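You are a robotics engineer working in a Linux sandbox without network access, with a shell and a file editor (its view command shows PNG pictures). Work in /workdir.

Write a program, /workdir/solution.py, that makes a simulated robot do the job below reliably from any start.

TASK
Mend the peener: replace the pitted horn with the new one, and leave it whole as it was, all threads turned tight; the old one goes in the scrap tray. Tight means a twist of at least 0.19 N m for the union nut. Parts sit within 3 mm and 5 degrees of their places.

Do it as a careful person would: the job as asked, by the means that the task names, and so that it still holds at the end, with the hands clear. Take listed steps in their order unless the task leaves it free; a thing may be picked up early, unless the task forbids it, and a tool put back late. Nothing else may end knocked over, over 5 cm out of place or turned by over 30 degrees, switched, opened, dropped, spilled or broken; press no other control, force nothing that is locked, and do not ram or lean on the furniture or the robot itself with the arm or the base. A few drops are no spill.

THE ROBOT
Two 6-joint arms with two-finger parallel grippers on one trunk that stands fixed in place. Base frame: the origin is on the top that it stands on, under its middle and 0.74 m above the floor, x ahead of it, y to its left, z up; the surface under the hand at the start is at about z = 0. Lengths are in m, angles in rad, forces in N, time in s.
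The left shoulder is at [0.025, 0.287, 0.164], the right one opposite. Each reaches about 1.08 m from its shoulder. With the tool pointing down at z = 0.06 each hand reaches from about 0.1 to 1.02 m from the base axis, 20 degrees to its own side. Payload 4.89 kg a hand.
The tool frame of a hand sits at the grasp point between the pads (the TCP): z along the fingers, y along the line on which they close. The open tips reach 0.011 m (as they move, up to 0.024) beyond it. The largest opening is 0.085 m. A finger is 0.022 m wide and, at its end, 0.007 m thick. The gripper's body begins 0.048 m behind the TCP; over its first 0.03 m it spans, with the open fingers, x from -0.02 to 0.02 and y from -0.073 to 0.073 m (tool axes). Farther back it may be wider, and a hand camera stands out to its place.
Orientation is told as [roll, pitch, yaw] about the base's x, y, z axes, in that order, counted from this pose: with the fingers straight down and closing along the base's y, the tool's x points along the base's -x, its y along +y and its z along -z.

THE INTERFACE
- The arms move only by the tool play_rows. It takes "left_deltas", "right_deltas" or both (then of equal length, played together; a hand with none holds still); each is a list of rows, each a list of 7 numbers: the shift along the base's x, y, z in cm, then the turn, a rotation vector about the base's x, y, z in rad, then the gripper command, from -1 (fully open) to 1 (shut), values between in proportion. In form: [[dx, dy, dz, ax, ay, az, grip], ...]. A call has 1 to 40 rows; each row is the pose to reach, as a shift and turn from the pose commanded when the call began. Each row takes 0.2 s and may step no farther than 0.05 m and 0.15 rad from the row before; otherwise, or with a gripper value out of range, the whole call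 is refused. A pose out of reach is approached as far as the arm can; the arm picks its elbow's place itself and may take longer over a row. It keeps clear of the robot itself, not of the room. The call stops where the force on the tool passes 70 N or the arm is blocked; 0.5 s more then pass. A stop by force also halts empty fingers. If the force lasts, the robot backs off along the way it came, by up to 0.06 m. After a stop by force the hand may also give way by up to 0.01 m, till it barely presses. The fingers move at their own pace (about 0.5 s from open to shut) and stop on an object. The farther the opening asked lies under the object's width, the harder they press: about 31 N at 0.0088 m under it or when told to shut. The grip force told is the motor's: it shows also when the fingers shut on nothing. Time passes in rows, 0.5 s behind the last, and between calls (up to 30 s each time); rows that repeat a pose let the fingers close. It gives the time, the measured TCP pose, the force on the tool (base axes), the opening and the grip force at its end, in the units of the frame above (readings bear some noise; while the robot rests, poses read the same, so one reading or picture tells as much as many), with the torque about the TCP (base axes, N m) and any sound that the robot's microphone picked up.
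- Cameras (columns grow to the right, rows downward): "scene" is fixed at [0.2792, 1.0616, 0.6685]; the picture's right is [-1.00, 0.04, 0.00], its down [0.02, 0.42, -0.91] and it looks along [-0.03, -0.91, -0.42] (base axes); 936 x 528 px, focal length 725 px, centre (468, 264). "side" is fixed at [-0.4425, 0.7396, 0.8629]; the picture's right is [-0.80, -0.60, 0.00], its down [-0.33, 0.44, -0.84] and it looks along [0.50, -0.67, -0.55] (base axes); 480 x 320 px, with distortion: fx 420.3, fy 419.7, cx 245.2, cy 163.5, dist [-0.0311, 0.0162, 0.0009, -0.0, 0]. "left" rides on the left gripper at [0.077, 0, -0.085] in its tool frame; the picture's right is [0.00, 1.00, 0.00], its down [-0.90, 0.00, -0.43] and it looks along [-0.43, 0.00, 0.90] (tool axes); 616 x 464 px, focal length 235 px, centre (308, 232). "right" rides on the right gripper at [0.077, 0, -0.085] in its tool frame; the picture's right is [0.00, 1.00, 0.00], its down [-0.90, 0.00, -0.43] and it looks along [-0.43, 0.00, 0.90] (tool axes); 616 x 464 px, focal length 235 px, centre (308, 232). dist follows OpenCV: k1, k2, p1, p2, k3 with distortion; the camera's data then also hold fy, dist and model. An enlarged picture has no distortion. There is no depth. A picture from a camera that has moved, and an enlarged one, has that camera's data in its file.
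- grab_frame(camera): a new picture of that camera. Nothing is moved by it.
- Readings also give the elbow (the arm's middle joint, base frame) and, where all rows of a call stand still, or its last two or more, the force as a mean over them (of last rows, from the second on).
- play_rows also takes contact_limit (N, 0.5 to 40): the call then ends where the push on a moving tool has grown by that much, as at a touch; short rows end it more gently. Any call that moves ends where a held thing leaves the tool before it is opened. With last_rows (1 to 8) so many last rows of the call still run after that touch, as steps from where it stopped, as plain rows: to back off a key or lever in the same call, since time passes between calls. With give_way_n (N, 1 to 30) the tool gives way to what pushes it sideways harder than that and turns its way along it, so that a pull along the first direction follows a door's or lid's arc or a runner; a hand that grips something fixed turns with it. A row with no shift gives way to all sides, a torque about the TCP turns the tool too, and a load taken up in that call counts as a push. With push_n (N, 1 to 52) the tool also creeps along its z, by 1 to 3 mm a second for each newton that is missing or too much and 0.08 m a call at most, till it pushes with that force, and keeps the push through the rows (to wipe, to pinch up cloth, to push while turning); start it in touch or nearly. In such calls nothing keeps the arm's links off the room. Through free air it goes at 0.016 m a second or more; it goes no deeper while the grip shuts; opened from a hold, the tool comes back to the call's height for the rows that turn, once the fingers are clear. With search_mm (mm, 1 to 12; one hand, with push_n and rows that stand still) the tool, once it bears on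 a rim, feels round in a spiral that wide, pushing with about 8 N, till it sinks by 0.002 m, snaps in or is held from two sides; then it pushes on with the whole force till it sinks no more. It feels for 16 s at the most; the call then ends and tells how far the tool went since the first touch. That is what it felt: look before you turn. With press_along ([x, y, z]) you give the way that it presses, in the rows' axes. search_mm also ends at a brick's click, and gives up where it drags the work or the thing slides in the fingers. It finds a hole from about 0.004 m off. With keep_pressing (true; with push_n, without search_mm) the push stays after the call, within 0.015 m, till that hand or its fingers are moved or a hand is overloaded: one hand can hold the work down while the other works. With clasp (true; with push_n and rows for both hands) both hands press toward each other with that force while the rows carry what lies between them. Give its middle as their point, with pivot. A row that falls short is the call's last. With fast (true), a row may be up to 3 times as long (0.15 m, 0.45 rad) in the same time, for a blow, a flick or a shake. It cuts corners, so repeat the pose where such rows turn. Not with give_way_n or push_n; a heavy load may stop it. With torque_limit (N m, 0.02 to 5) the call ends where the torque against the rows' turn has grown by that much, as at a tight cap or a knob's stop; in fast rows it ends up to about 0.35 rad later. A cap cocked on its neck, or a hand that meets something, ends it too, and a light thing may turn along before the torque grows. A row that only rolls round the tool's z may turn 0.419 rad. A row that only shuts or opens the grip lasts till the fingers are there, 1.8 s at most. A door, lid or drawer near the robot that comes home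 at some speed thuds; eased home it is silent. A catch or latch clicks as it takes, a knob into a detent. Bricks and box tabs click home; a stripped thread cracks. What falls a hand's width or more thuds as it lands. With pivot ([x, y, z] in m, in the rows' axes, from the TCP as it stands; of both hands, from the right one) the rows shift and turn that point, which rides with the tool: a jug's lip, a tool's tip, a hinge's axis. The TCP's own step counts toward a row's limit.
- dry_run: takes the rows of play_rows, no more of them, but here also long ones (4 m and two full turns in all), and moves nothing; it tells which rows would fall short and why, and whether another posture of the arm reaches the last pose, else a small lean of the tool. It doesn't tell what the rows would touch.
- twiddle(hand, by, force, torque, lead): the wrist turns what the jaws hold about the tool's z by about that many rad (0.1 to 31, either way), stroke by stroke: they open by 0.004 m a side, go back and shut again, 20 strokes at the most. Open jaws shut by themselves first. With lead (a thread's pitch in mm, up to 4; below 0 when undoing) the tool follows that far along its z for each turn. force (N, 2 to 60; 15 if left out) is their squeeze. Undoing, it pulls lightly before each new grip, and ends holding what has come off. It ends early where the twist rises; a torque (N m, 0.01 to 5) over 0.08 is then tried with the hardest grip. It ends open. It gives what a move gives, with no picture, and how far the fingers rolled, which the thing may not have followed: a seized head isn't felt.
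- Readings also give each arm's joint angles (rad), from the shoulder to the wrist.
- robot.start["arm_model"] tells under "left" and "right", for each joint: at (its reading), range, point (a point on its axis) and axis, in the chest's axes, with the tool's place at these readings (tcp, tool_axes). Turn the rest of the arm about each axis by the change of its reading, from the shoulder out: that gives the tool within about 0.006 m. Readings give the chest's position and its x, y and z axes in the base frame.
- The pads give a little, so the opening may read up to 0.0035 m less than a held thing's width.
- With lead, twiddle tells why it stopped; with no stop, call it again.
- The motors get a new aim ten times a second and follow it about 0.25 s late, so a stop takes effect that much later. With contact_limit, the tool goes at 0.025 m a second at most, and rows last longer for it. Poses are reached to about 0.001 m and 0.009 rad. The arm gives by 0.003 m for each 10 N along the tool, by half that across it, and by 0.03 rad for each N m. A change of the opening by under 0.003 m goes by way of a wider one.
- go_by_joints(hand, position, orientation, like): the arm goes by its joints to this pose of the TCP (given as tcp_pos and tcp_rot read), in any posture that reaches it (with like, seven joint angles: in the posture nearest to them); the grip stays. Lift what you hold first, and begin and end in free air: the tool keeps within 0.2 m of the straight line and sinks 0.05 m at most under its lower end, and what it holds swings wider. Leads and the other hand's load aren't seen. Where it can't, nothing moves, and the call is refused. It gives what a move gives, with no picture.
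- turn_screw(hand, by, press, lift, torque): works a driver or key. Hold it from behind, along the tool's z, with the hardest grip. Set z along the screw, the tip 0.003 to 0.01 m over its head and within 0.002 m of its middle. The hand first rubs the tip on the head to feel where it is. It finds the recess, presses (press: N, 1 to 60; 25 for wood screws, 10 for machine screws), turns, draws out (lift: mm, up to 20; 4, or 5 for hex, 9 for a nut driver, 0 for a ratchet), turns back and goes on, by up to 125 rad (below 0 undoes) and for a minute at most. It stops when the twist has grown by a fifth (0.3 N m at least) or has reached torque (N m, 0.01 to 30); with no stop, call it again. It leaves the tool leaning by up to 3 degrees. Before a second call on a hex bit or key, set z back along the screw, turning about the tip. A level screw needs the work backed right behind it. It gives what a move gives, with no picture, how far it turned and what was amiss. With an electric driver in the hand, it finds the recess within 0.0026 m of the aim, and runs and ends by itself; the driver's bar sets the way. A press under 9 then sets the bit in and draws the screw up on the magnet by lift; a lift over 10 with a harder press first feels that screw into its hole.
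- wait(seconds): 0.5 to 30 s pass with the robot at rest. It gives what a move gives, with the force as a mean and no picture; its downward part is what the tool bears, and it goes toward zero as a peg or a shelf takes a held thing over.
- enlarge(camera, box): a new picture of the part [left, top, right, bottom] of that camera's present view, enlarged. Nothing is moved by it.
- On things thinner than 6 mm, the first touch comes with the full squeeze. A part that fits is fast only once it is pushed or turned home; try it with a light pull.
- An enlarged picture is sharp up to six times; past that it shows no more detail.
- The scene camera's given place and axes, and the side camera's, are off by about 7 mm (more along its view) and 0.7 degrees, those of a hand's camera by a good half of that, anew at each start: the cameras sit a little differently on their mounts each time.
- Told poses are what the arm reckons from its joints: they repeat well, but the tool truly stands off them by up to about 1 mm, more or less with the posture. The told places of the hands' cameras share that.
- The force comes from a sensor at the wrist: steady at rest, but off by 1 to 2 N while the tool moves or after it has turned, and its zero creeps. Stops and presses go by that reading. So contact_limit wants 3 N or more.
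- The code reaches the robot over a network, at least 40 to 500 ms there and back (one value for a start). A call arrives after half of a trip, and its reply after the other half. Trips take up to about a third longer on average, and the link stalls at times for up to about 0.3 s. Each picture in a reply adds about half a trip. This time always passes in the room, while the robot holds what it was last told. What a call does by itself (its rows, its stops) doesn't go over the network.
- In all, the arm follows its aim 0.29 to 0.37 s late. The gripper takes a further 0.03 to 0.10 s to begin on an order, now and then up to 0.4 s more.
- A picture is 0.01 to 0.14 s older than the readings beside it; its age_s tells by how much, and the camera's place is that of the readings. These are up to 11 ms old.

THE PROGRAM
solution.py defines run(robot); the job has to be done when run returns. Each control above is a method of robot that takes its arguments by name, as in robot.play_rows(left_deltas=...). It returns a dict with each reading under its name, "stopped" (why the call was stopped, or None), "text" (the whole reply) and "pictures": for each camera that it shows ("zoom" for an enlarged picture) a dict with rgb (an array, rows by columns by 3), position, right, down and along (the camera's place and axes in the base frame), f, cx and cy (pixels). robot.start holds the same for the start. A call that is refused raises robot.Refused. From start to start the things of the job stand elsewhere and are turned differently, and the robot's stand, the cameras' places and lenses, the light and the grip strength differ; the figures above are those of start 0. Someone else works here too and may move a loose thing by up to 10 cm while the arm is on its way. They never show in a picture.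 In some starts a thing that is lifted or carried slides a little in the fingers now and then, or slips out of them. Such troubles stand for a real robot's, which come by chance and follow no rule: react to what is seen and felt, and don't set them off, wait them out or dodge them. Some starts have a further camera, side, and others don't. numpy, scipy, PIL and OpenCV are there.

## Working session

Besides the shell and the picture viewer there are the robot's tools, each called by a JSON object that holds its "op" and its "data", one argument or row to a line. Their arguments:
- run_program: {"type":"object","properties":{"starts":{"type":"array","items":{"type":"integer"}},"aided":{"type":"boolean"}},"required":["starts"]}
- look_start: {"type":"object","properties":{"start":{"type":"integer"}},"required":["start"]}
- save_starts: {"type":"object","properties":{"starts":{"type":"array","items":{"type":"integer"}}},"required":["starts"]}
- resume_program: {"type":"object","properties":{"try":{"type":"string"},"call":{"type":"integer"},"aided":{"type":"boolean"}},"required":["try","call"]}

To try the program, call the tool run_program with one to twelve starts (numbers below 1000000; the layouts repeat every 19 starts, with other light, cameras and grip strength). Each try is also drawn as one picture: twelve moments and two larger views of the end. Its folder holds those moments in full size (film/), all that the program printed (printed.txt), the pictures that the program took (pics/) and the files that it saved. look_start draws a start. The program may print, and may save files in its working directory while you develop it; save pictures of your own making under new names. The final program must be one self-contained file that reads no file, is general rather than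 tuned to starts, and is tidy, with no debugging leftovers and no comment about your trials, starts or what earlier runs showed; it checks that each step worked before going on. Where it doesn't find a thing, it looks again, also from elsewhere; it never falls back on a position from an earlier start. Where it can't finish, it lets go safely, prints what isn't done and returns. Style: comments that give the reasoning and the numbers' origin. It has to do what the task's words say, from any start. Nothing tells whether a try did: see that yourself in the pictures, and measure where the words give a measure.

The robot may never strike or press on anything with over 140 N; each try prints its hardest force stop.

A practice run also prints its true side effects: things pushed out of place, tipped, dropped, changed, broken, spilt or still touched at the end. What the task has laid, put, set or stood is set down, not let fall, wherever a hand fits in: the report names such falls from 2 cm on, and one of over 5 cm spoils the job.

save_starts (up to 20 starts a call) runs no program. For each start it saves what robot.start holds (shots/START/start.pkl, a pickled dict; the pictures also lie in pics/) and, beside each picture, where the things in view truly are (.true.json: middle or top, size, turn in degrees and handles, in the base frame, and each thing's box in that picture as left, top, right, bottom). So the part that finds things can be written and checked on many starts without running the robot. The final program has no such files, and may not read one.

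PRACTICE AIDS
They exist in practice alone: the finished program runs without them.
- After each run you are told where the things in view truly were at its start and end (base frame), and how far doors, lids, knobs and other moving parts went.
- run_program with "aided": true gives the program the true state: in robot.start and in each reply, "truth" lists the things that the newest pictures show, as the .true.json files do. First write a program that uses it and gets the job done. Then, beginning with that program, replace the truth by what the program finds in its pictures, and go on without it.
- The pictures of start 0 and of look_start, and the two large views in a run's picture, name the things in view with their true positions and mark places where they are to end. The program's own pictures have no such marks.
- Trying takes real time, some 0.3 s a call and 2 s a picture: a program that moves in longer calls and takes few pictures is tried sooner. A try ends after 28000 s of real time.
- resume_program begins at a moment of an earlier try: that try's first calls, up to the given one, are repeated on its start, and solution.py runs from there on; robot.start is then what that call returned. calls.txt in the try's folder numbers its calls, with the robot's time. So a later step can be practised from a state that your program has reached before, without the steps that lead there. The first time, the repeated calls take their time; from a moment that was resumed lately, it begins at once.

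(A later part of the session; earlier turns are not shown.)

```bash
cd /workdir && wc -l src/*.py dev/*.py && cat src/00_head.py src/05_blocks.py src/10_parts.py
```

```text
   94 src/00_head.py
   20 src/05_blocks.py
  131 src/10_parts.py
  221 src/20_view.py
  193 src/30_scene.py
  192 src/40_arm.py
    9 src/99_dev.py
   31 dev/e1.py
   26 dev/hough.py
   18 dev/t1.py
   17 dev/t2.py
   17 dev/t3.py
   14 dev/t4.py
    8 dev/t5.py
   28 dev/tools.py
   54 dev/x.py
 1073 total
"""Mend the peener: swap its pitted horn for the new one."""
import functools
import itertools
from collections import namedtuple

import cv2
import numpy as np
from scipy import ndimage
from scipy.interpolate import interp1d
from scipy.spatial.transform import Rotation, Slerp

MM = 0.001
UP = np.array([0.0, 0.0, 1.0])
DOWNWARD = np.diag([-1.0, 1.0, -1.0])   # the tool's axes at roll = pitch = yaw = 0
FULL_GAP = 0.085                        # the gripper's largest opening
PAD = 0.011                             # half a finger's width


class Trouble(Exception):
    """A step has not worked; the text says what was seen or felt."""


# --------------------------------------------------------------------------- geometry

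def unit(v):
    return v / np.linalg.norm(v, axis=-1, keepdims=True)


def turn(rotvec):
    return Rotation.from_rotvec(rotvec).as_matrix()


def heading(angle):
    return np.array([np.cos(angle), np.sin(angle), 0.0])


def circle(count):
    return np.arange(count) * 2 * np.pi / count


def angle_between(a, b):
    return float(np.arctan2(np.linalg.norm(np.cross(a, b)), np.dot(a, b)))


def swing(a, b):
    """The smallest turn that takes direction a to direction b."""
    normal = np.cross(a, b)
    if np.linalg.norm(normal) < 1e-9:
        normal = np.cross(a, np.eye(3)[np.argmin(np.abs(a))])
    return turn(unit(normal) * angle_between(a, b))


class Pose(namedtuple("Pose", "p R")):
    """A place and three axes (the columns of R). A round part's z runs from its foot up."""

    def __matmul__(self, other):
        return Pose(self.p + self.R @ other.p, self.R @ other.R)

    def inverse(self):
        return Pose(-self.R.T @ self.p, self.R.T)

    def out(self, points):
        """Points of this frame, told in the outer one."""
        return np.asarray(points) @ self.R.T + self.p

    def into(self, points):
        """Points of the outer frame, told in this one."""
        return (np.asarray(points) - self.p) @ self.R

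    def shifted(self, shift):
        return Pose(self.p + shift, self.R)

    @property
    def axis(self):
        return self.R[:, 2]

    @property
    def tilt(self):
        return angle_between(self.axis, UP)


def upright(x, y, z=0.0, yaw=0.0):
    return Pose(np.array([x, y, z], float), turn(UP * yaw))


def pointing_down(x, y, z, yaw):
    return Pose(np.array([x, y, z], float), turn(UP * yaw) @ DOWNWARD)


def small_pose(six):
    """A shift and a rotation vector as a pose."""
    return Pose(np.array(six[:3], float), turn(six[3:]))


class Block(namedtuple("Block", "pose half")):
    """Something to keep clear of: a box (three half sizes) or a drum (radius, half height)."""

    def distance(self, points):
        own = np.abs(self.pose.into(points))
        if len(self.half) == 2:
            own = np.stack([np.hypot(own[..., 0], own[..., 1]), own[..., 2]], -1)
        beyond = own - self.half
        return np.linalg.norm(np.maximum(beyond, 0), axis=-1) + np.minimum(beyond.max(-1), 0)


def box(pose, *spans):
    low, high = np.transpose(spans)
    return Block(pose @ upright(*(low + high) / 2), (high - low) / 2)


def drum(pose, radius, low, high):
    return Block(pose @ upright(0, 0, (low + high) / 2), np.array([radius, (high - low) / 2]))


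# --------------------------------------------------------------------------- the parts

class Solid:
    """A turned part, given by its section: (radius, height) corners in mm, running out along
    the underside, up the outside and back in over the top."""

    def __init__(self, section):
        self.section = np.array(section, float) * MM
        self.radius, self.height = self.section.max(axis=0)
        self.starts, self.ends = self.section[:-1], self.section[1:]
        run = unit(self.ends - self.starts)
        self.normals = np.c_[run[:, 1], -run[:, 0]]

    def hides(self, points, eye):
        """Which points (own frame) this solid hides from the eye: each piece of the section
        is a cone n_r r + n_z z = k, which a line of sight meets where a quadratic is zero."""
        ray = unit(eye - points)[:, None, :]
        origin = points[:, None, :]
        nr, nz = self.normals.T
        rest = (self.normals * self.starts).sum(1) - nz * origin[..., 2]
        rate = nz * ray[..., 2]
        a = nr ** 2 * (ray[..., :2] ** 2).sum(-1) - rate ** 2 + 1e-15
        b = nr ** 2 * (origin * ray)[..., :2].sum(-1) + rest * rate
        c = nr ** 2 * (origin[..., :2] ** 2).sum(-1) - rest ** 2
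        root = np.sqrt(np.maximum(b * b - a * c, 0))
        run = self.ends - self.starts
        hidden = np.zeros(len(points), bool)
        for reach in ((-b - root) / a, (-b + root) / a):
            hit = origin + reach[..., None] * ray
            off = np.stack([np.hypot(hit[..., 0], hit[..., 1]), hit[..., 2]], -1) - self.starts
            share = (off * run).sum(-1) / (run * run).sum(-1)
            on_it = (np.abs((off * self.normals).sum(-1)) < 1e-6) & (share > 0) & (share < 1)
            hidden |= (on_it & (reach > 0.1 * MM)).any(1)
        return hidden

    def edges(self, eye, spacing):
        """Points and directions of the rims and outlines that show from the eye (own frame)."""
        points, tangents = [], []
        bearing, distance = np.arctan2(eye[1], eye[0]), np.hypot(eye[0], eye[1])
        for i, (start, end, normal) in enumerate(zip(self.starts, self.ends, self.normals)):
            r, z = start
            if r > 0:
                count = max(12, int(2 * np.pi * r / spacing))
                a = bearing + np.arange(count) * 2 * np.pi / count
                sight = np.c_[distance * np.cos(a - bearing) - r, np.full(count, eye[2] - z)]
                before = self.normals[i - 1]
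                # A corner of over 30 degrees shows as a line; a softer one only as an outline.
                shows = ((sight @ normal) * (sight @ before) < 0) | (normal @ before < 0.87)
                points.append(np.c_[r * np.cos(a), r * np.sin(a), np.full(count, z)][shows])
                tangents.append(np.c_[-np.sin(a), np.cos(a), np.zeros(count)][shows])
            graze = (normal @ start - normal[1] * eye[2]) / (normal[0] * distance + 1e-12)
            count = int(np.linalg.norm(end - start) * distance / np.linalg.norm(eye) / spacing + 0.5)
            if normal[0] > 0 and abs(graze) < 1 and count:
                line = start + np.outer((np.arange(count) + 0.5) / count, end - start)
                for side in (-1, 1):
                    plane = np.array([heading(bearing + side * np.arccos(graze)), UP])
                    points.append(line @ plane)
                    tangents.append(np.tile(unit((end - start) @ plane), (count, 1)))
        points, tangents = np.concatenate(points), np.concatenate(tangents)
        shown = ~self.hides(points, eye)
        return points[shown], tangents[shown]

    def skin(self):
        """Points all over the outside: a ring on each outward piece of the section."""
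        middles = ((self.starts + self.ends) / 2)[self.normals[:, 0] > -0.5]
        return np.concatenate([middles @ [heading(a), UP] for a in circle(16)])

    def blocks(self, pose):
        return [drum(pose, max(start[0], end[0]), start[1], end[1] + MM)
                for start, end in zip(self.starts, self.ends) if end[1] - start[1] > 3 * MM]

    def middle(self, pose):
        return pose.out(UP * self.height / 2)

    def heights(self, pose):
        """Its lowest and its highest z in that pose."""
        along, across = self.section[:, 1] * pose.axis[2], self.section[:, 0] * np.hypot(*pose.axis[:2])
        return pose.p[2] + (along - across).min(), pose.p[2] + (along + across).max()

    def resting(self, x, y, floor, tilt=0.0, bearing=0.0):
        """Its pose with the middle over (x, y), the top tilted toward `bearing`, touching the floor."""
        pose = Pose(np.array([x, y, 0.0]), turn(UP * bearing) @ turn([0, tilt, 0])) @ upright(0, 0, -self.height / 2)
        return pose.shifted(UP * (floor - self.heights(pose)[0]))


class Part:
    """A part of the peener. The sizes (mm) are measured in enlarged pictures and with the fingers.

    width: where it is gripped; hold: how near to its foot the fingers may come;
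    seat: the height of its foot over the bench when it is put on; clear: the same when it is
    just free of the parts under it; lie: its tilt in degrees when it lies on its side;
    warmth: the range of its colour, as View.warmth tells it."""

    def __init__(self, name, section, width, hold, seat, clear, lie, warmth):
        self.name, self.solid, self.lie, self.warmth = name, Solid(section), np.radians(lie), warmth
        self.width, self.hold, self.seat, self.clear = width * MM, hold * MM, seat * MM, clear * MM
        self.opening = self.width + 14 * MM

    def grips(self):
        """Ways to hold it, as (price, its pose in the tool's frame). From the top is best. A tool
        that leans against its axis gets round obstacles, and can turn it from lying to standing;
        the finger's corner then passes the axis by less than the horn's radius, to miss the floor."""
        tip = tip_reach(self.width)
        styles = [(0, PAD, 0.0), (0, 7 * MM, 0.3), (15, PAD, 0.2)]
        styles += [(lean, 8.5 * MM, 0.25) for lean in (30, 45, 55, 65, 78, 93, 125)]
        for lean, past, price in styles:
            sin, cos = np.sin(np.radians(lean)) + 1e-9, np.cos(np.radians(lean))
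            point = (PAD * abs(cos) + tip * sin - past) * np.array([-cos, 0, sin])
            to_edge = min((PAD - point[0]) / sin, (tip - point[2]) / cos if cos > 0 else np.inf)
            foot = point + (to_edge + self.hold) * np.array([sin, 0, cos])
            grip = Pose(foot, turn([0, np.pi + np.radians(lean), 0]))
            yield price, grip
            if price:
                yield price, upright(0, 0, 0, np.pi) @ grip   # the camera on the other side


HORN_SECTION = [(0, 0), (4.8, 0), (5.8, 1), (5.8, 13), (12, 13), (12, 23), (9, 34), (9, 54.2), (8.2, 55), (0, 55)]
OLD_HORN = Part("pitted horn", HORN_SECTION, width=18, hold=35.5, seat=65, clear=78, lie=95.5, warmth=(0.4, 1.2))
NEW_HORN = Part("new horn", HORN_SECTION, width=18, hold=35.5, seat=65, clear=78, lie=95.5, warmth=(-0.2, 0.45))
SLEEVE = Part("guide sleeve", [(12.5, 0), (17.2, 0), (17.2, 21.3), (12.5, 21.2), (12.5, 0)],
              width=34.4, hold=8.5, seat=78, clear=120, lie=90, warmth=(0.05, 0.7))
CHAMBER = Part("shot chamber", [(9.5, 0), (17.2, 0), (17.2, 5.2), (13.25, 6), (13.25, 41.4), (9.5, 41), (9.5, 0)],
               width=26.5, hold=15, seat=100, clear=120, lie=96, warmth=(0.7, 9))
NUT = Part("union nut", [(18.5, 0), (23.4, 0), (23.4, 35), (22.4, 39), (13.75, 38.5), (13.75, 34), (18.5, 34), (18.5, 0)],
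           width=46.6, hold=9, seat=78, clear=142, lie=90, warmth=(-0.4, 0.6))
BODY = Solid([(0, 12), (29, 12), (29, 54), (34, 54), (34, 59.2), (33.2, 60), (17, 60), (17, 66), (17.9, 66),
              (17.9, 76), (16.4, 78), (7.3, 78), (6.3, 77), (6.3, 64), (0, 64)])
PITCH = 1.5 * MM      # of the nut's thread, the only one in the peener
NUT_TIGHT = 72 * MM   # the height of the nut's foot when it is screwed down
```

```bash
cd /workdir && cat src/20_view.py
```

```text
# --------------------------------------------------------------------------- seeing

def tip_reach(gap):
    """How far the finger tips stand beyond the TCP. They swing on 57 mm links, which gives the
    11 mm (open) and 24 mm (shut) of the gripper's description."""
    return np.sqrt(0.0572 ** 2 - (gap / 2 - 0.005) ** 2) - 0.0325


def sample(image, u, v):
    return cv2.remap(image, np.asarray(u, np.float32), np.asarray(v, np.float32), cv2.INTER_LINEAR)


def edge_field(rgb, blur):
    """Edge direction as (cos, sin) of twice its angle, about 1 long on a clear edge and near 0
    elsewhere. Polished steel mirrors what is round it, so contrast and its sign are left out:
    all that stands above the picture's own grain counts alike. Changes of hue weigh more than
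    those of brightness, which shadows and sheen make too."""
    image = cv2.GaussianBlur(np.sqrt(rgb.astype(np.float32) + 10), (0, 0), blur)
    image = cv2.transform(image, 2.5 * np.eye(3) - 0.5)
    gx, gy = cv2.Scharr(image, -1, 1, 0), cv2.Scharr(image, -1, 0, 1)
    xx, yy, xy = (cv2.transform(a * b, np.ones((1, 3))) for a, b in ((gx, gx), (gy, gy), (gx, gy)))
    energy = xx + yy
    grain = 6 * np.percentile(energy[energy > 1e-6][::7], 35)
    ridge = cv2.dilate(energy, np.ones((2 * int(blur + 1) + 1,) * 2, np.uint8))
    return np.dstack([xx - yy, 2 * xy]) / (ridge + grain)[..., None]


class View:
    """One picture of a hand's camera, with the pose and the opening that the hand had."""

    def __init__(self, picture, tool, gap, correction, cast):
        self.rgb, self.f = picture["rgb"], picture["f"]
        self.centre = np.array([picture["cx"], picture["cy"]]) - 0.5   # pixel middles are whole
        axes = np.array([picture["right"], picture["down"], picture["along"]]).T
        self.told = Pose(np.array(picture["position"], float), Rotation.from_matrix(axes).as_matrix())
        self.camera = self.told @ correction
        self.tool, self.gap, self.cast = tool, gap, cast
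        self.edge_maps = {}

    def pixels(self, points, camera=None):
        local = (camera or self.camera).into(points)
        return self.centre + self.f * local[..., :2] / np.maximum(local[..., 2:], 1e-3)

    def scale(self, point):
        """Pixels per metre at that point."""
        return self.f / max(self.camera.into(point)[2], 0.03)

    def rays(self, pixels):
        """The pixels' lines of sight (base axes), each as long as one unit of depth."""
        flat = (np.asarray(pixels, float) - self.centre) / self.f
        return np.concatenate([flat, np.ones(flat.shape[:-1] + (1,))], -1) @ self.camera.R.T

    def on_plane(self, pixels, z):
        """Where the pixels' lines of sight meet the level plane at height z."""
        rays = self.rays(pixels)
        return self.camera.p + rays * (z - self.camera.p[2]) / np.minimum(rays[..., 2:], -1e-3)

    def hand_depth(self):
        """For every third pixel, the depth at which it meets the hand's own fingers or body."""
        rows, columns = np.mgrid[1:self.rgb.shape[0] + 2:3, 1:self.rgb.shape[1] + 2:3]
        rays = self.rays(np.dstack([columns, rows])) @ self.tool.R + 1e-12
        eye = self.tool.into(self.camera.p)
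        half, tip = self.gap / 2, tip_reach(self.gap)
        boxes = [((-0.04, -0.075, -0.07), (0.022, 0.075, -0.046))]
        for side in (-1, 1):
            boxes.append(((-0.012, side * (half - 0.7 * MM), -0.07), (0.012, side * (half + 0.015), tip + MM)))
            boxes.append(((-0.02, side * (half + MM), -0.07), (0.02, side * 0.075, tip - 0.034)))
        depth = np.full(rows.shape, np.inf)
        for first, second in boxes:
            a, b = (first - eye) / rays, (second - eye) / rays
            enter, leave = np.minimum(a, b).max(-1), np.maximum(a, b).min(-1)
            depth = np.where((0 < enter) & (enter < leave), np.minimum(enter, depth), depth)
        return depth

    def shows(self, points):
        """Which points lie in the picture and not behind the hand."""
        pixels = self.pixels(points)
        inside = np.clip(pixels, 3, np.array(self.rgb.shape[1::-1]) - 4)
        cells = (inside / 3).astype(int)
        depth = self.camera.into(points)[..., 2]
        return (inside == pixels).all(-1) & (depth < self.hand_depth[cells[..., 1], cells[..., 0]])

    def edge_map(self, blur):
        blur = round(2 ** (round(2 * np.log2(max(blur, 0.7))) / 2), 2)
        if blur not in self.edge_maps:
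            self.edge_maps[blur] = edge_field(self.rgb, blur)
        return self.edge_maps[blur]

    def colours(self, points):
        pixels = self.pixels(points)
        return sample(self.rgb, pixels[..., 0], pixels[..., 1])

    def warmth(self, points):
        """log(red / blue) at these points, less that of the blue bench: free of light and colour
        cast, it is 0 on the bench, 0.28 on steel, 0.42 on cream paint and over 1 on red and orange."""
        colours = np.log(self.colours(points) + 4.0)
        return colours[..., 0] - colours[..., 2] - self.cast

    def outline(self, solid, pose, spacing, others=()):
        """The solid's edges that this picture should show: points (base frame), their pixels,
        and the edges' normals in the picture."""
        points, tangents = solid.edges(pose.into(self.camera.p), spacing)
        points, tangents = pose.out(points), tangents @ pose.R.T
        shown = self.shows(points)
        for other, place in others:
            shown &= ~other.hides(place.into(points), place.into(self.camera.p))
        points, tangents = points[shown], tangents[shown]
        pixels = self.pixels(points)
        along = unit(self.pixels(points + 1e-5 * tangents) - pixels + 1e-12)
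        return points, pixels, along[:, ::-1] * (1, -1)

    def nearest_edges(self, pixels, normals, reach):
        """For each pixel: the offset along its normal to the best edge within about `reach`
        pixels, and that edge's clearness."""
        steps = np.arange(-np.ceil(2 * reach) - 1, np.ceil(2 * reach) + 2)
        lines = pixels[:, None, :] + steps[None, :, None] * normals[:, None, :]
        values = sample(self.edge_map(1.4), lines[..., 0], lines[..., 1])
        clear = (values * doubled(normals)[:, None, :]).sum(-1)
        low, mid, high = clear[:, :-2], clear[:, 1:-1], clear[:, 2:]
        peaks = np.where((mid >= low) & (mid > high), np.maximum(mid, 0), 0)
        offsets = steps[1:-1] + np.clip(0.5 * (high - low) / np.maximum(2 * mid - low - high, 1e-6), -0.5, 0.5)
        best = np.arange(len(pixels)), np.argmax(peaks * np.exp(-0.5 * (offsets / reach) ** 2), 1)
        return offsets[best], peaks[best]


def doubled(normals):
    return np.c_[normals[:, 0] ** 2 - normals[:, 1] ** 2, 2 * normals[:, 0] * normals[:, 1]]


def fit_edges(views, solids, model, spread, reaches, others=()):
    """Adjust a model till the edges of its solids lie on those of the pictures.

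    model(x) gives the solids' poses and the views' cameras for parameters x, which start at 0 and
    are expected within `spread`. Each round looks for edges within one of `reaches` (mm) and
    takes robust Gauss-Newton steps."""
    spread = np.asarray(spread, float)
    x = np.zeros(len(spread))
    for reach in reaches:
        poses, cameras = model(x * spread)
        matches = []
        for (j, view), (i, solid) in itertools.product(enumerate(views), enumerate(solids)):
            view.camera = cameras[j]
            rest = [pair for k, pair in enumerate(zip(solids, poses)) if k != i] + list(others)
            points, pixels, normals = view.outline(solid, poses[i], 1.2 * MM, rest)
            if len(points):
                per_mm = view.scale(points.mean(0)) * MM
                offsets, clear = view.nearest_edges(pixels, normals, max(reach * per_mm, 1.0))
                matches.append((i, j, poses[i].into(points), pixels + offsets[:, None] * normals,
                                normals / per_mm, clear))
        if not matches:
            break

        def misses(y):
            poses, cameras = model(y * spread)
            return np.concatenate([((views[j].pixels(poses[i].out(own), cameras[j]) - found) * normals).sum(1)
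                                   for i, j, own, found, normals, _ in matches])

        clear = np.concatenate([match[-1] for match in matches])
        miss = misses(x)
        slopes = np.array([(misses(x + 0.01 * e) - miss) / 0.01 for e in np.eye(len(x))]).T
        step = np.zeros(len(x))
        for _ in range(5):
            # Neighbouring edge points err alike, so each counts as no better than 0.3 mm.
            weights = clear ** 2 / (1 + (2 * (miss + slopes @ step) / reach) ** 2) ** 2 / 0.3 ** 2
            weighted = slopes.T * weights
            step = -np.linalg.solve(weighted @ slopes + np.eye(len(x)), weighted @ miss + x)
        x = x + step
    return x * spread


def agreement(views, solid, pose, others=()):
    """How much of the solid's outline the pictures bear out, from 0 to 1."""
    marks = []
    for view in views:
        _, pixels, normals = view.outline(solid, pose, 1.5 * MM, others)
        if len(pixels):
            allowed = max(0.4 * MM * view.scale(pose.p), 0.9)
            offsets, clear = view.nearest_edges(pixels, normals, allowed)
            marks.extend(clear * np.exp(-0.5 * (offsets / allowed) ** 2))
    return np.sum(marks) / max(len(marks), 40)   # a short piece of outline proves little


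def best_match(views, solid, poses, shifts, others=()):
    """Of all the poses with all the shifts, the one whose outline meets the most edges."""
    scores = np.zeros((len(poses), len(shifts)))
    for score, pose in zip(scores, poses):
        count = 0
        for view in views:
            points, _, normals = view.outline(solid, pose, 2 * MM, others)
            if len(points):
                pixels = view.pixels(points + shifts[:, None])
                values = sample(view.edge_map(0.55 * MM * view.scale(pose.p)), pixels[..., 0], pixels[..., 1])
                score += np.maximum((values * doubled(normals)).sum(-1), 0).sum(1)
                count += len(points)
        score /= max(count, 30)
    i, j = np.unravel_index(scores.argmax(), scores.shape)
    return poses[i].shifted(shifts[j])


def lattice(*spans):
    """All points of a grid; each span is (first, last, step) in mm."""
    axes = [np.arange(first, last + step / 2, step) for first, last, step in spans]
    return np.stack(np.meshgrid(*axes, indexing="ij"), -1) * MM


def level_shifts(reach):
    return lattice((-reach, reach, 1), (-reach, reach, 1), (0, 0, 1)).reshape(-1, 3)


def refine(views, solid, pose, spread, others=()):
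    """Fit one solid; `spread` is how far it may shift along and turn about the base's axes."""
    middle = pose.out(UP * solid.height / 2)

    def moved(x):
        return Pose(middle + x[:3] + turn(x[3:]) @ (pose.p - middle), turn(x[3:]) @ pose.R)

    cameras = [view.camera for view in views]
    return moved(fit_edges(views, [solid], lambda x: ([moved(x)], cameras), spread, (2, 1.2, 0.7, 0.4), others))
```

```bash
cd /workdir && cat src/30_scene.py
```

```text
# --------------------------------------------------------------------------- the bench

CELL = 1.5   # mm; about what one pixel covers in a picture of the whole bench
BENCH = lattice((-120, 690, CELL), (-600, 600, CELL), (0, 0, 1))[:, :, 0]
TRAY_FLOOR = 0.004


def steady_warmth(views, z):
    """A map of the least warmth that any picture shows at height z. Of what stands higher or
    lower, each picture draws another shadow, so mostly the things of that height remain."""
    grid = BENCH + UP * z
    warmth = np.min([np.where(view.shows(grid), view.warmth(grid), np.inf) for view in views], 0)
    return np.where(np.isfinite(warmth), warmth, np.nan)


def find_rectangle(mask, inner, outer, yaws):
    """Where the mask fills an inner rectangle and spares the rest of an outer one, or None.
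    Each is (x from, x to, half its width) in mm."""
    reach = CELL * np.ceil(np.hypot(max(-outer[0], outer[1]), outer[2]) / CELL)
    cells = lattice((-reach, reach, CELL), (-reach, reach, CELL), (0, 0, 1))[:, :, 0] / MM
    best, found = 0.55, None
    for yaw in np.radians(yaws):
        x, y, _ = np.moveaxis(cells @ turn(UP * yaw), -1, 0)
        core, whole = ((low <= x) & (x <= high) & (np.abs(y) <= half) for low, high, half in (inner, outer))
        rim = whole & ~core
        scores = cv2.filter2D(mask.astype(np.float32), -1, core / core.sum() - rim / rim.sum())
        if scores.max() > best:
            best, found = scores.max(), upright(*BENCH.reshape(-1, 3)[scores.argmax()], yaw)
    return found


def likely_poses(views, solid, tilt, floor, count=4):
    """Where the solid may rest at this tilt. The pictures are redrawn from straight above at the
    height of its top (or, lying, of its axis); there its edges agree and add up."""
    standing = abs(np.cos(tilt)) > 0.9
    model = solid.resting(0, 0, floor, tilt)
    level = solid.heights(model)[1] if standing else solid.middle(model)[2]
    grid = BENCH + UP * level
    shown = [view.shows(grid)[..., None] for view in views]
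    field = sum(edge_field(view.colours(grid), 0.7) * seen for view, seen in zip(views, shown))
    field = (field / np.sqrt(np.maximum(sum(shown), 1))).astype(np.float32)
    bearings, scores = circle(1 if standing else 30), []
    for bearing in bearings:
        model = solid.resting(0, 0, floor, tilt, bearing)
        points, tangents = solid.edges(model.into([0.01, 0, 10]), 0.5 * MM)
        points, tangents = model.out(points), unit((tangents @ model.R.T)[:, :2] + 1e-9)
        near = (points[:, 2] > level - 2 * MM) | (not standing)
        kernel = np.zeros((45, 45, 2), np.float32)
        cells = np.round(points[near, :2] / (CELL * MM)).astype(int) + 22
        # The map's rows run along x and its columns along y.
        np.add.at(kernel, tuple(cells.T), doubled(tangents[near] * (1, -1)) / near.sum())
        scores.append(sum(cv2.filter2D(field[..., i], -1, kernel[..., i]) for i in (0, 1)))
    best = np.max(scores, 0)
    peaks = np.argwhere(best == ndimage.maximum_filter(best, 21))
    peaks = peaks[np.argsort(-best[tuple(peaks.T)])[:count]]
    return [solid.resting(*BENCH[i, j, :2], floor, tilt, bearings[np.argmax([score[i, j] for score in scores])])
            for i, j in peaks]


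def part_warmth(views, solid, pose, others):
    """The typical warmth of what shows of a solid."""
    skin, values = solid.skin(), [0.0]
    for view in views:
        points = pose.out(skin)
        shown = view.shows(points)
        for other, place in [(solid, pose)] + list(others):
            shown &= ~other.hides(place.into(points), place.into(view.camera.p))
        values.extend(view.warmth(points[None])[0][shown])
    return np.median(values)


class Scene:
    """What has been seen of the bench. A part is listed while it rests at a known place."""

    def __init__(self):
        self.peener = self.tray = self.stand = self.leaflet = None
        self.parts = {}
        self.bare = None   # a map of how far each spot lies within bare bench

    def seat(self, part):
        return upright(*self.peener.p[:2], part.seat)

    def on_peener(self, pose):
        return np.linalg.norm((pose.p - self.peener.p)[:2]) < 0.02 and pose.p[2] > 0.05

    def seated(self, part, pose):
        """Well inside the task's 3 mm and 5 degrees. The nut may be screwed down any way."""
        off = pose.p - self.seat(part).p
        return np.hypot(*off[:2]) < 2 * MM and off[2] < 2 * MM and pose.p[2] > 0.05 and pose.tilt < np.radians(3.5)

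    def solids(self, without=None):
        return [(BODY, self.peener)] + [(part.solid, pose) for part, pose in self.parts.items() if part is not without]

    def stack(self):
        return [(solid, pose) for solid, pose in self.solids() if solid is BODY or self.on_peener(pose)]

    def shift_peener(self, shift):
        self.parts.update({part: pose.shifted(shift) for part, pose in self.parts.items() if self.on_peener(pose)})
        self.peener = self.peener.shifted(shift)

    def blocks(self, without=None):
        """All that the arm must keep clear of; the sizes (m) are measured in the pictures."""
        origin, wide = upright(0, 0), (-2, 2)
        mast = Pose(UP * 0.1, turn([0, -0.235, 0]))
        blocks = [box(origin, wide, wide, (-1, 0)),
                  box(origin, wide, (-2, -0.62), wide),   # a wall may stand just beyond the right arm
                  drum(upright(0.06, 0.42), 0.085, 0, 0.23), drum(upright(0.06, -0.42), 0.085, 0, 0.23),
                  drum(origin, 0.05, 0, 0.085), drum(origin, 0.072, 0.085, 0.104), drum(mast, 0.016, 0, 1)]
        if self.peener is None:
            return blocks + [box(origin, (0.15, 1), wide, (0, 0.27))]   # the leaflet is the tallest thing
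        blocks.append(box(self.peener, (-0.056, 0.056), (-0.056, 0.056), (0, 0.012)))
        for solid, pose in self.solids(without):
            blocks += solid.blocks(pose)
        if self.leaflet is None:
            blocks.append(box(origin, (self.peener.p[0] + 0.16, 1), wide, (0, 0.27)))
        else:
            # Its face slopes back from the foot at 58 degrees; the wall is behind its easel.
            face = self.leaflet @ Pose(np.zeros(3), turn([0, np.radians(32), 0]))
            blocks += [box(face, (-0.005, 0.2), (-0.215, 0.215), (-0.1, 0.32)),
                       box(origin, (self.leaflet.p[0] + 0.24, 2), wide, wide)]
        if self.stand is not None:
            blocks.append(box(self.stand, (-0.032, 0.032), (-0.058, 0.058), (0, 0.014)))
            blocks += [drum(self.stand @ upright(0, y), 0.012, 0, 0.029) for y in (-0.029, 0.029)]
        if self.tray is not None:
            x, y = np.array([-0.055, 0.055]), np.array([-0.065, 0.065])
            blocks.append(box(self.tray, x, y, (0, TRAY_FLOOR)))
            blocks += [box(self.tray, sorted((edge, 0.85 * edge)), y, (0, 0.028)) for edge in x]
            blocks += [box(self.tray, x, sorted((edge, 0.87 * edge)), (0, 0.028)) for edge in y]
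        return blocks

    def find_peener(self, views):
        """The whole peener is known by the orange chamber that stands out of its nut."""
        def likeness(pose):
            nut = [(NUT.solid, upright(*pose.p[:2], NUT_TIGHT))]
            orange = part_warmth(views, CHAMBER.solid, pose, nut) > CHAMBER.warmth[0]
            return orange * agreement(views, CHAMBER.solid, pose, nut)

        chamber = max(likely_poses(views, CHAMBER.solid, 0, CHAMBER.seat, 8), key=likeness)
        note("peener", chamber.p, likeness(chamber))  #DEV
        if likeness(chamber) > 0.15:
            x, y = chamber.p[:2]
            self.peener = upright(x, y)
            self.parts = {part: self.seat(part) for part in (OLD_HORN, SLEEVE, CHAMBER)}
            self.parts[NUT] = upright(x, y, NUT_TIGHT)

    def find_tray(self, views):
        """The red tray, 110 by 130 mm at its rim."""
        return find_rectangle(steady_warmth(views, 0.028) > 0.8, (-55, 55, 65), (-65, 65, 75), range(-90, 90, 5))

    def take_in(self, views):
        """Find the bare bench and the large things on it."""
        ground, raised = steady_warmth(views, 0), steady_warmth(views, 0.013)
        self.bare = ndimage.distance_transform_edt(cv2.medianBlur(np.uint8(ground < 0.18), 5)) * CELL * MM
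        self.tray = self.find_tray(views)
        self.leaflet = find_rectangle(ground > 0.27, (0, 20, 210), (-20, 20, 240), range(-40, 41, 2))
        self.stand = find_rectangle((raised > 0.33) & (raised < 0.8), (-31, 31, 57), (-41, 41, 67), range(-90, 90, 3))
        near = np.linalg.norm(BENCH - self.peener.p, axis=-1) < 0.1
        plate = find_rectangle((raised > 0.15) & near, (-56, 56, 56), (-66, 66, 66), range(-45, 45, 5))
        if plate is not None:
            self.peener = Pose(self.peener.p, plate.R)
        note("things", *[(k, t and (t.p[:2], round(np.degrees(np.arctan2(t.R[1, 0], t.R[0, 0]))))) for k, t in dict(tray=self.tray, leaflet=self.leaflet, stand=self.stand, plate=plate).items()])  #DEV

    def candidates(self, views, part):
        """Poses in which the pictures may show a part loose on the bench, the likeliest first.
        It may also rest on the peener's plate or on the horn stand, both about 13 mm high."""
        others, rated = self.solids(part), []
        for tilt, floor in itertools.product((0, part.lie, np.pi), (0, 0.013)):
            for pose in likely_poses(views, part.solid, tilt, floor, 6):
                middle = part.solid.middle(pose)
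                if min(block.distance(middle) for block in self.blocks(part)) > 3 * MM:
                    pose = refine(views, part.solid, pose, (0.002, 0.002, 0.002, 0, 0, 0.1), others)
                    off_colour = np.abs(np.subtract(part.warmth, part_warmth(views, part.solid, pose, others))).sum() - np.ptp(part.warmth)
                    rated.append((agreement(views, part.solid, pose, others) - off_colour, pose))
        rated.sort(key=lambda pair: -pair[0])
        for mark, pose in rated[:5]: note("  candidate", part.name, round(mark, 2), tell(part, pose))  #DEV
        return [pose for mark, pose in rated if mark > 0.12]

    def free_spots(self, part, count):
        """Spots near the peener with bare bench round them and room for the fingers."""
        spots, bare = BENCH[::10, ::10].reshape(-1, 3), self.bare[::10, ::10].ravel()
        room = np.min([block.distance(spots + UP * 0.01) for block in self.blocks(part)[1:]] + [bare], 0)
        prices = np.linalg.norm(spots - self.peener.p, axis=1) + 8 * np.maximum(0.07 - room, 0)
        # Close to the mast and to the arms' bases the hand is cramped.
        for base, radius in (((0, 0, 0), 0.16), ((0.06, 0.42, 0), 0.32), ((0.06, -0.42, 0), 0.2)):
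            prices += 3 * np.maximum(radius - np.linalg.norm(spots - base, axis=1), 0)
        prices += np.where(room > 0.04, 3 * np.maximum(0.09 - spots[:, 0], 0), np.inf)
        chosen = []
        while len(chosen) < count and np.isfinite(prices.min()):
            chosen.append((prices.min(), spots[prices.argmin()]))
            prices[np.linalg.norm(spots - chosen[-1][1], axis=1) < 0.05] = np.inf
        return chosen
```

```bash
cd /workdir && cat src/40_arm.py src/99_dev.py dev/tools.py dev/t5.py
```

```text
# --------------------------------------------------------------------------- the arms

def hand_shape(gap):
    """The gripper as balls in the tool's frame: x, y, z, radius, and the distance that each
    should keep from things. The fingers may come closer than the bulk behind them."""
    half, tip = gap / 2, tip_reach(gap)
    quarter = [(x, half + out, tip - back, 0, 0.005) for x in (0.004, PAD) for out in (0, 0.007)
               for back in (0, 0.009, 0.018, 0.028)]
    quarter += [(PAD, half + 0.014, tip - 0.02, 0, 0.006), (0.02, half + 0.004, tip - 0.039, 0, 0.01),
                (0.02, half + 0.014, tip - 0.041, 0, 0.01), (0.008, half + 0.025, tip - 0.051, 0.007, 0.01),
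                (0.02, half / 2 + 0.012, -0.045, 0, 0.01), (0.01, 0.01, -0.048, 0, 0.008),
                (0.008, half / 2 + 0.042, -0.06, 0.008, 0.015), (0.008, 0.06, -0.085, 0.01, 0.015)]
    balls = [np.multiply(quarter, (x, y, 1, 1, 1)) for x in (-1, 1) for y in (-1, 1)]
    body = [(0, 0, z, 0.042, 0.025) for z in (-0.11, -0.145, -0.18)]
    camera = [(0.08, 0, -0.097, 0.03, 0.025), (0.05, 0, -0.115, 0.025, 0.025)]
    return np.concatenate(balls + [body, camera])


Linkage = namedtuple("Linkage", "inward forward elbow knuckle wrist slack")


class Arm:
    """One arm: where its links are for a pose of the tool, and its moves."""

    # Lengths between the axes of robot.start["arm_model"]: upper arm, forearm, first to second
    # wrist joint, wrist to TCP, and how far the tool's plane stands inward of the base's axis.
    UPPER, FORE, WRIST, HAND, OFFSET = 0.425, 0.392, 0.100, 0.242, 0.134
    ROLL = 2.85   # the last joint goes to 2.97 rad either way

    def __init__(self, robot, side):
        self.robot, self.side, self.reply = robot, side, robot.start
        self.base = np.add(robot.start["arm_model"][side]["point"][0], robot.start["chest position"])
        self.grip = -1.0
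        self.correction = upright(0, 0)   # from the camera's told place to its true one
        self.cast = 0.0                   # the bench's log(red / blue) in this camera
        self.calibrated = False

    def reading(self, name):
        return np.array(self.reply[f"{self.side}_{name}"], float)

    @property
    def pose(self):
        axes = Rotation.from_euler("xyz", self.reading("tcp_rot")).as_matrix() @ DOWNWARD
        return Pose(self.reading("tcp_pos"), axes)

    @property
    def gap(self):
        return float(self.reading("finger_gap"))

    # ---- kinematics, for the elbow-up posture in which the arm starts

    def linkage(self, p, axis):
        """The links' places for TCPs p with the tool along `axis`; slack is the reach to spare."""
        sign = -np.sign(self.base[1])
        wrist = p - self.HAND * axis
        out = (wrist - self.base) * (1, 1, 0)
        distance = np.linalg.norm(out, axis=-1, keepdims=True)
        sine = np.minimum(self.OFFSET / distance, 1)
        inward = unit(out) * sine + sign * np.cross(UP, unit(out)) * np.sqrt(1 - sine ** 2)
        forward = sign * unit(np.cross(axis, inward))
        knuckle = wrist - self.WRIST * forward - self.OFFSET * inward
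        span = np.linalg.norm(knuckle - self.base, axis=-1, keepdims=True)
        along = (span ** 2 + self.UPPER ** 2 - self.FORE ** 2) / (2 * span)
        rise = np.sqrt(np.maximum(self.UPPER ** 2 - along ** 2, 0))
        way = unit(knuckle - self.base)
        elbow = self.base + way * along + sign * np.cross(way, inward) * rise
        slack = np.minimum.reduce([0.815 - span, span - 0.14, distance - 0.175])[..., 0]
        return Linkage(inward, forward, elbow, knuckle, wrist, slack)

    def roll(self, tool):
        """The last joint's angle, counted like the yaw of a tool that points down."""
        axis, ahead = tool.R[..., 2], -tool.R[..., 0]
        forward = self.linkage(tool.p, axis).forward
        return np.arctan2((np.cross(forward, axis) * ahead).sum(-1), (forward * ahead).sum(-1))

    def rolled(self, p, axis, roll):
        """The tool's pose with that angle of the last joint."""
        x = -turn(-axis * roll) @ self.linkage(p, axis).forward
        return Pose(p, np.array([x, np.cross(axis, x), axis]).T)

    def leeway(self, tools, shape, blocks):
        """For each pose of the tool and each block: the least distance of hand and arm from it,
        as a share of what they should keep. Three more columns tell the same of the hand's
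        distance from its own upper arm, of the reach, and of the last joint's range."""
        tools = Pose(np.array([tool.p for tool in tools]), np.array([tool.R for tool in tools]))
        axis = tools.R[..., 2]
        inward, forward, elbow, knuckle, wrist, slack = self.linkage(tools.p, axis)
        shoulder = self.base + self.OFFSET * inward
        limbs = [(elbow, elbow + 0.15 * inward, 3, 0.065), (elbow, knuckle, 7, 0.048),
                 (knuckle - 0.015 * inward, knuckle + self.OFFSET * inward, 4, 0.048),
                 (wrist - 0.115 * forward, wrist, 3, 0.048), (wrist - 0.015 * axis, wrist + 0.03 * axis, 2, 0.048)]
        hand = tools.p[:, None] + np.einsum("nij,mj->nmi", tools.R, shape[:, :3])
        centres = np.concatenate([hand] + [np.linspace(a, b, n, axis=1) for a, b, n, _ in limbs], 1)
        radius, keep = np.concatenate([shape[:, 3:]] + [[(r, 0.05)] * n for _, _, n, r in limbs]).T
        columns = [((block.distance(centres) - radius) / keep).min(1) for block in blocks]
        upper, off = unit(elbow - self.base)[:, None], hand - shoulder[:, None]
        off -= upper * np.clip((off * upper).sum(-1, keepdims=True), 0, self.UPPER)
        columns.append((np.linalg.norm(off, axis=-1) - shape[:, 3] - 0.095).min(1) / 0.03)
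        return np.transpose(columns + [slack / 0.04, (self.ROLL - np.abs(self.roll(tools))) / 0.1])

    def arc(self, start, end):
        """Poses from start to end, swinging round the arm's own base, where it cannot reach,
        and rolling the way that the last joint's range allows."""
        places = np.array([start.p, end.p]) - self.base
        polar = np.c_[np.hypot(places[:, 0], places[:, 1]), np.arctan2(places[:, 1], places[:, 0]),
                      places[:, 2], [self.roll(start), self.roll(end)]]
        lean = Rotation.from_matrix(swing(start.axis, end.axis)).as_rotvec()
        poses = []
        for share in np.linspace(0, 1, 13):
            radius, bearing, height, roll = polar[0] + share * (polar[1] - polar[0])
            p = self.base + radius * heading(bearing) + height * UP
            poses.append(self.rolled(p, turn(share * lean) @ start.axis, roll))
        return poses

    # ---- moves

    def rows(self, poses):
        """Rows that lead to these poses. They count from the measured pose, so every move
        makes good what the last one left over."""
        start, rows, last = self.pose, [], np.zeros(3)
        for pose in poses:
            spin = Rotation.from_matrix(pose.R @ start.R.T).as_rotvec() + 1e-12
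            last = min(spin, spin - 2 * np.pi * unit(spin), key=lambda way: np.linalg.norm(way - last))
            rows.append((pose.p - start.p, last))
        return rows

    def deltas(self, rows):
        return {f"{self.side}_deltas": [[*map(float, np.r_[100 * shift, spin]), self.grip] for shift, spin in rows]}

    def play(self, rows, **options):
        """Play rows of (shift, rotation vector); True if a limit among the options ended them."""
        self.reply = self.robot.play_rows(**self.deltas(rows), **options)
        stopped = self.reply["stopped"] or ""
        if "left the tool" in stopped:
            raise Trouble("the part has slipped out of the fingers")
        if "passed its limit" in stopped or "blocked" in stopped or (stopped and not options):
            raise Trouble(f"the {self.side} arm was {stopped}")
        if "out of reach" in self.reply["text"]:
            raise Trouble(f"the {self.side} arm has fallen short of its aim")
        return bool(stopped)

    def can_follow(self, poses):
        """Whether the robot's own check of reach and of its own body passes this way."""
        reply = self.robot.dry_run(**self.deltas(self.rows(poses)))
        return "fall short" not in reply["text"]

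    def follow(self, poses, step=0.045, **options):
        """Go through the poses in rows of at most `step`; True if a touch has ended the move."""
        poses = [self.pose] + list(poses)
        places = np.array([pose.p for pose in poses])
        axes = Rotation.from_matrix([pose.R for pose in poses])
        lengths = np.maximum(np.linalg.norm(np.diff(places, axis=0), axis=1) / step,
                             (axes[1:] * axes[:-1].inv()).magnitude() / 0.125)
        marks = np.r_[0, np.cumsum(lengths + 1e-6)]
        at = np.linspace(0, marks[-1], int(marks[-1]) + 2)[1:]
        steps = list(map(Pose, interp1d(marks, places, axis=0)(at), Slerp(marks, axes)(at).as_matrix()))
        return any(self.play(self.rows(steps[i:i + 40]), **options) for i in range(0, len(steps), 40))

    def settle(self, pose):
        """Creep onto a pose: friction in the joints leaves up to a millimetre after a move."""
        for _ in range(3):
            if np.linalg.norm(pose.p - self.pose.p) > 0.35 * MM:
                self.follow([pose])

    def lift(self, height, step, **options):
        """Move straight up (or down); True if a touch has ended the move."""
        count = min(40, int(abs(height) / step) + 1)
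        return self.play([(UP * height * (i + 1) / count, np.zeros(3)) for i in range(count)], **options)

    def stay(self, count=1, **options):
        return self.play([(np.zeros(3), np.zeros(3))] * count, **options)

    def set_gap(self, gap):
        self.grip = float(np.clip(1 - 2 * gap / FULL_GAP, -1, 1))
        self.stay()

    # ---- its camera

    def look(self):
        picture = self.robot.grab_frame(camera=self.side)["pictures"][self.side]
        return View(picture, self.pose, self.gap, self.correction, self.cast)

    def look_closely(self, point, size=0.085):
        """An enlarged picture, about `size` high, of what is round that point."""
        whole = self.look()
        frame = np.array(whole.rgb.shape[1::-1])
        half = frame / 2 * np.clip(size * whole.scale(point) / frame[1], 1 / 6, 1)
        middle = np.clip(whole.pixels(point), half, frame - half)
        reply = self.robot.enlarge(camera=self.side, box=[int(edge) for edge in np.r_[middle - half, middle + half]])
        return View(reply["pictures"]["zoom"], self.pose, self.gap, self.correction, self.cast)


#DEVFILE
import os, pickle, time, traceback
np.set_printoptions(precision=4, suppress=True, linewidth=250, legacy='1.25')
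LOG = []
def note(*a):
    if LOG: print(*a, file=LOG[0], flush=True)
    else: print(*a)
def tell(part, pose):
    return 'mid %s foot %.4f tilt %.1f bearing %.0f' % (part.solid.middle(pose), pose.p[2], np.degrees(pose.tilt), np.degrees(np.arctan2(pose.axis[1], pose.axis[0])))
import glob,pickle,sys,numpy as np,cv2,time
np.set_printoptions(precision=2,suppress=True,linewidth=170)
def load(p): return pickle.load(open(p,'rb'))
def src():
    import types
    m=types.ModuleType('S'); code=''.join(open(f).read() for f in sorted(glob.glob('/workdir/src/*.py')))
    open('/tmp/S_all.py','w').write(code); exec(compile(code,'/tmp/S_all.py','exec'),m.__dict__); return m
S=src()
def oldview(f,corr=None):
    d=load(f); h=d['hand']; r=d['read']
    tool=S.Pose(np.array(r[h+'_tcp_pos']),S.Rotation.from_euler('xyz',r[h+'_tcp_rot']).as_matrix()@S.DOWNWARD)
    v=S.View(d['pic'],tool,r[h+'_finger_gap'],corr or S.upright(0,0),0.0)
    t=d['truth'] or []; t=t['things'] if isinstance(t,dict) else t
    v.truth={x['name']:x for x in t if 'centre' in x}; return v
def draw(v,items,k=2,text=''):
    im=cv2.resize(v.rgb,None,fx=k,fy=k,interpolation=cv2.INTER_CUBIC)
    for i,(s,p) in enumerate(items):
        _,px,_=v.outline(s,p,0.0015,[x for j,x in enumerate(items) if j!=i])
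        for u in px: cv2.circle(im,tuple(np.round(((u+0.5)*k-0.5)*16).astype(int)),20,(0,255,0),-1,cv2.LINE_AA,4)
    cv2.putText(im,text,(5,22),0,0.7,(255,255,0),2)
    return im
def sheet(ims,out='/workdir/v/a.jpg',cols=3,w=640):
    ims=[cv2.resize(i,(w,int(i.shape[0]*w/i.shape[1])),interpolation=cv2.INTER_AREA) for i in ims]
    h=max(i.shape[0] for i in ims); m=np.zeros((h*((len(ims)+cols-1)//cols),w*cols,3),np.uint8)
    for k,i in enumerate(ims): m[k//cols*h:k//cols*h+i.shape[0],k%cols*w:k%cols*w+w]=i
    cv2.imwrite(out,m[...,::-1])
import os
if os.path.exists('/workdir/v/a.jpg'): os.remove('/workdir/v/a.jpg')
from tools import *
L=load('layouts.pkl'); C=load('cal.pkl')
for s in [int(a) for a in sys.argv[1:]] or (0,1,2,3,4,6,7,8,12,14,17):
    vs=[oldview(f,S.small_pose(C[s][0])) for f in sorted(glob.glob(f'../runs/009_start{s}/*_over.pkl'))]
    c=np.median(vs[0].warmth(S.BENCH)[vs[0].shows(S.BENCH)&(S.BENCH[...,0]<.35)])
    for v in vs: v.cast=c
    print('=====',s,{k:(t['centre'],t['yaw']) for k,t in L[s].items() if k in('horn','horn stand','leaflet')})
    sc=S.Scene(); t=time.time(); sc.find_peener(vs); t1=time.time(); sc.take_in(vs); t2=time.time(); sc.candidates(vs,S.NEW_HORN); print('time %.1f %.1f %.1f'%(t1-t,t2-t1,time.time()-t2))
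```

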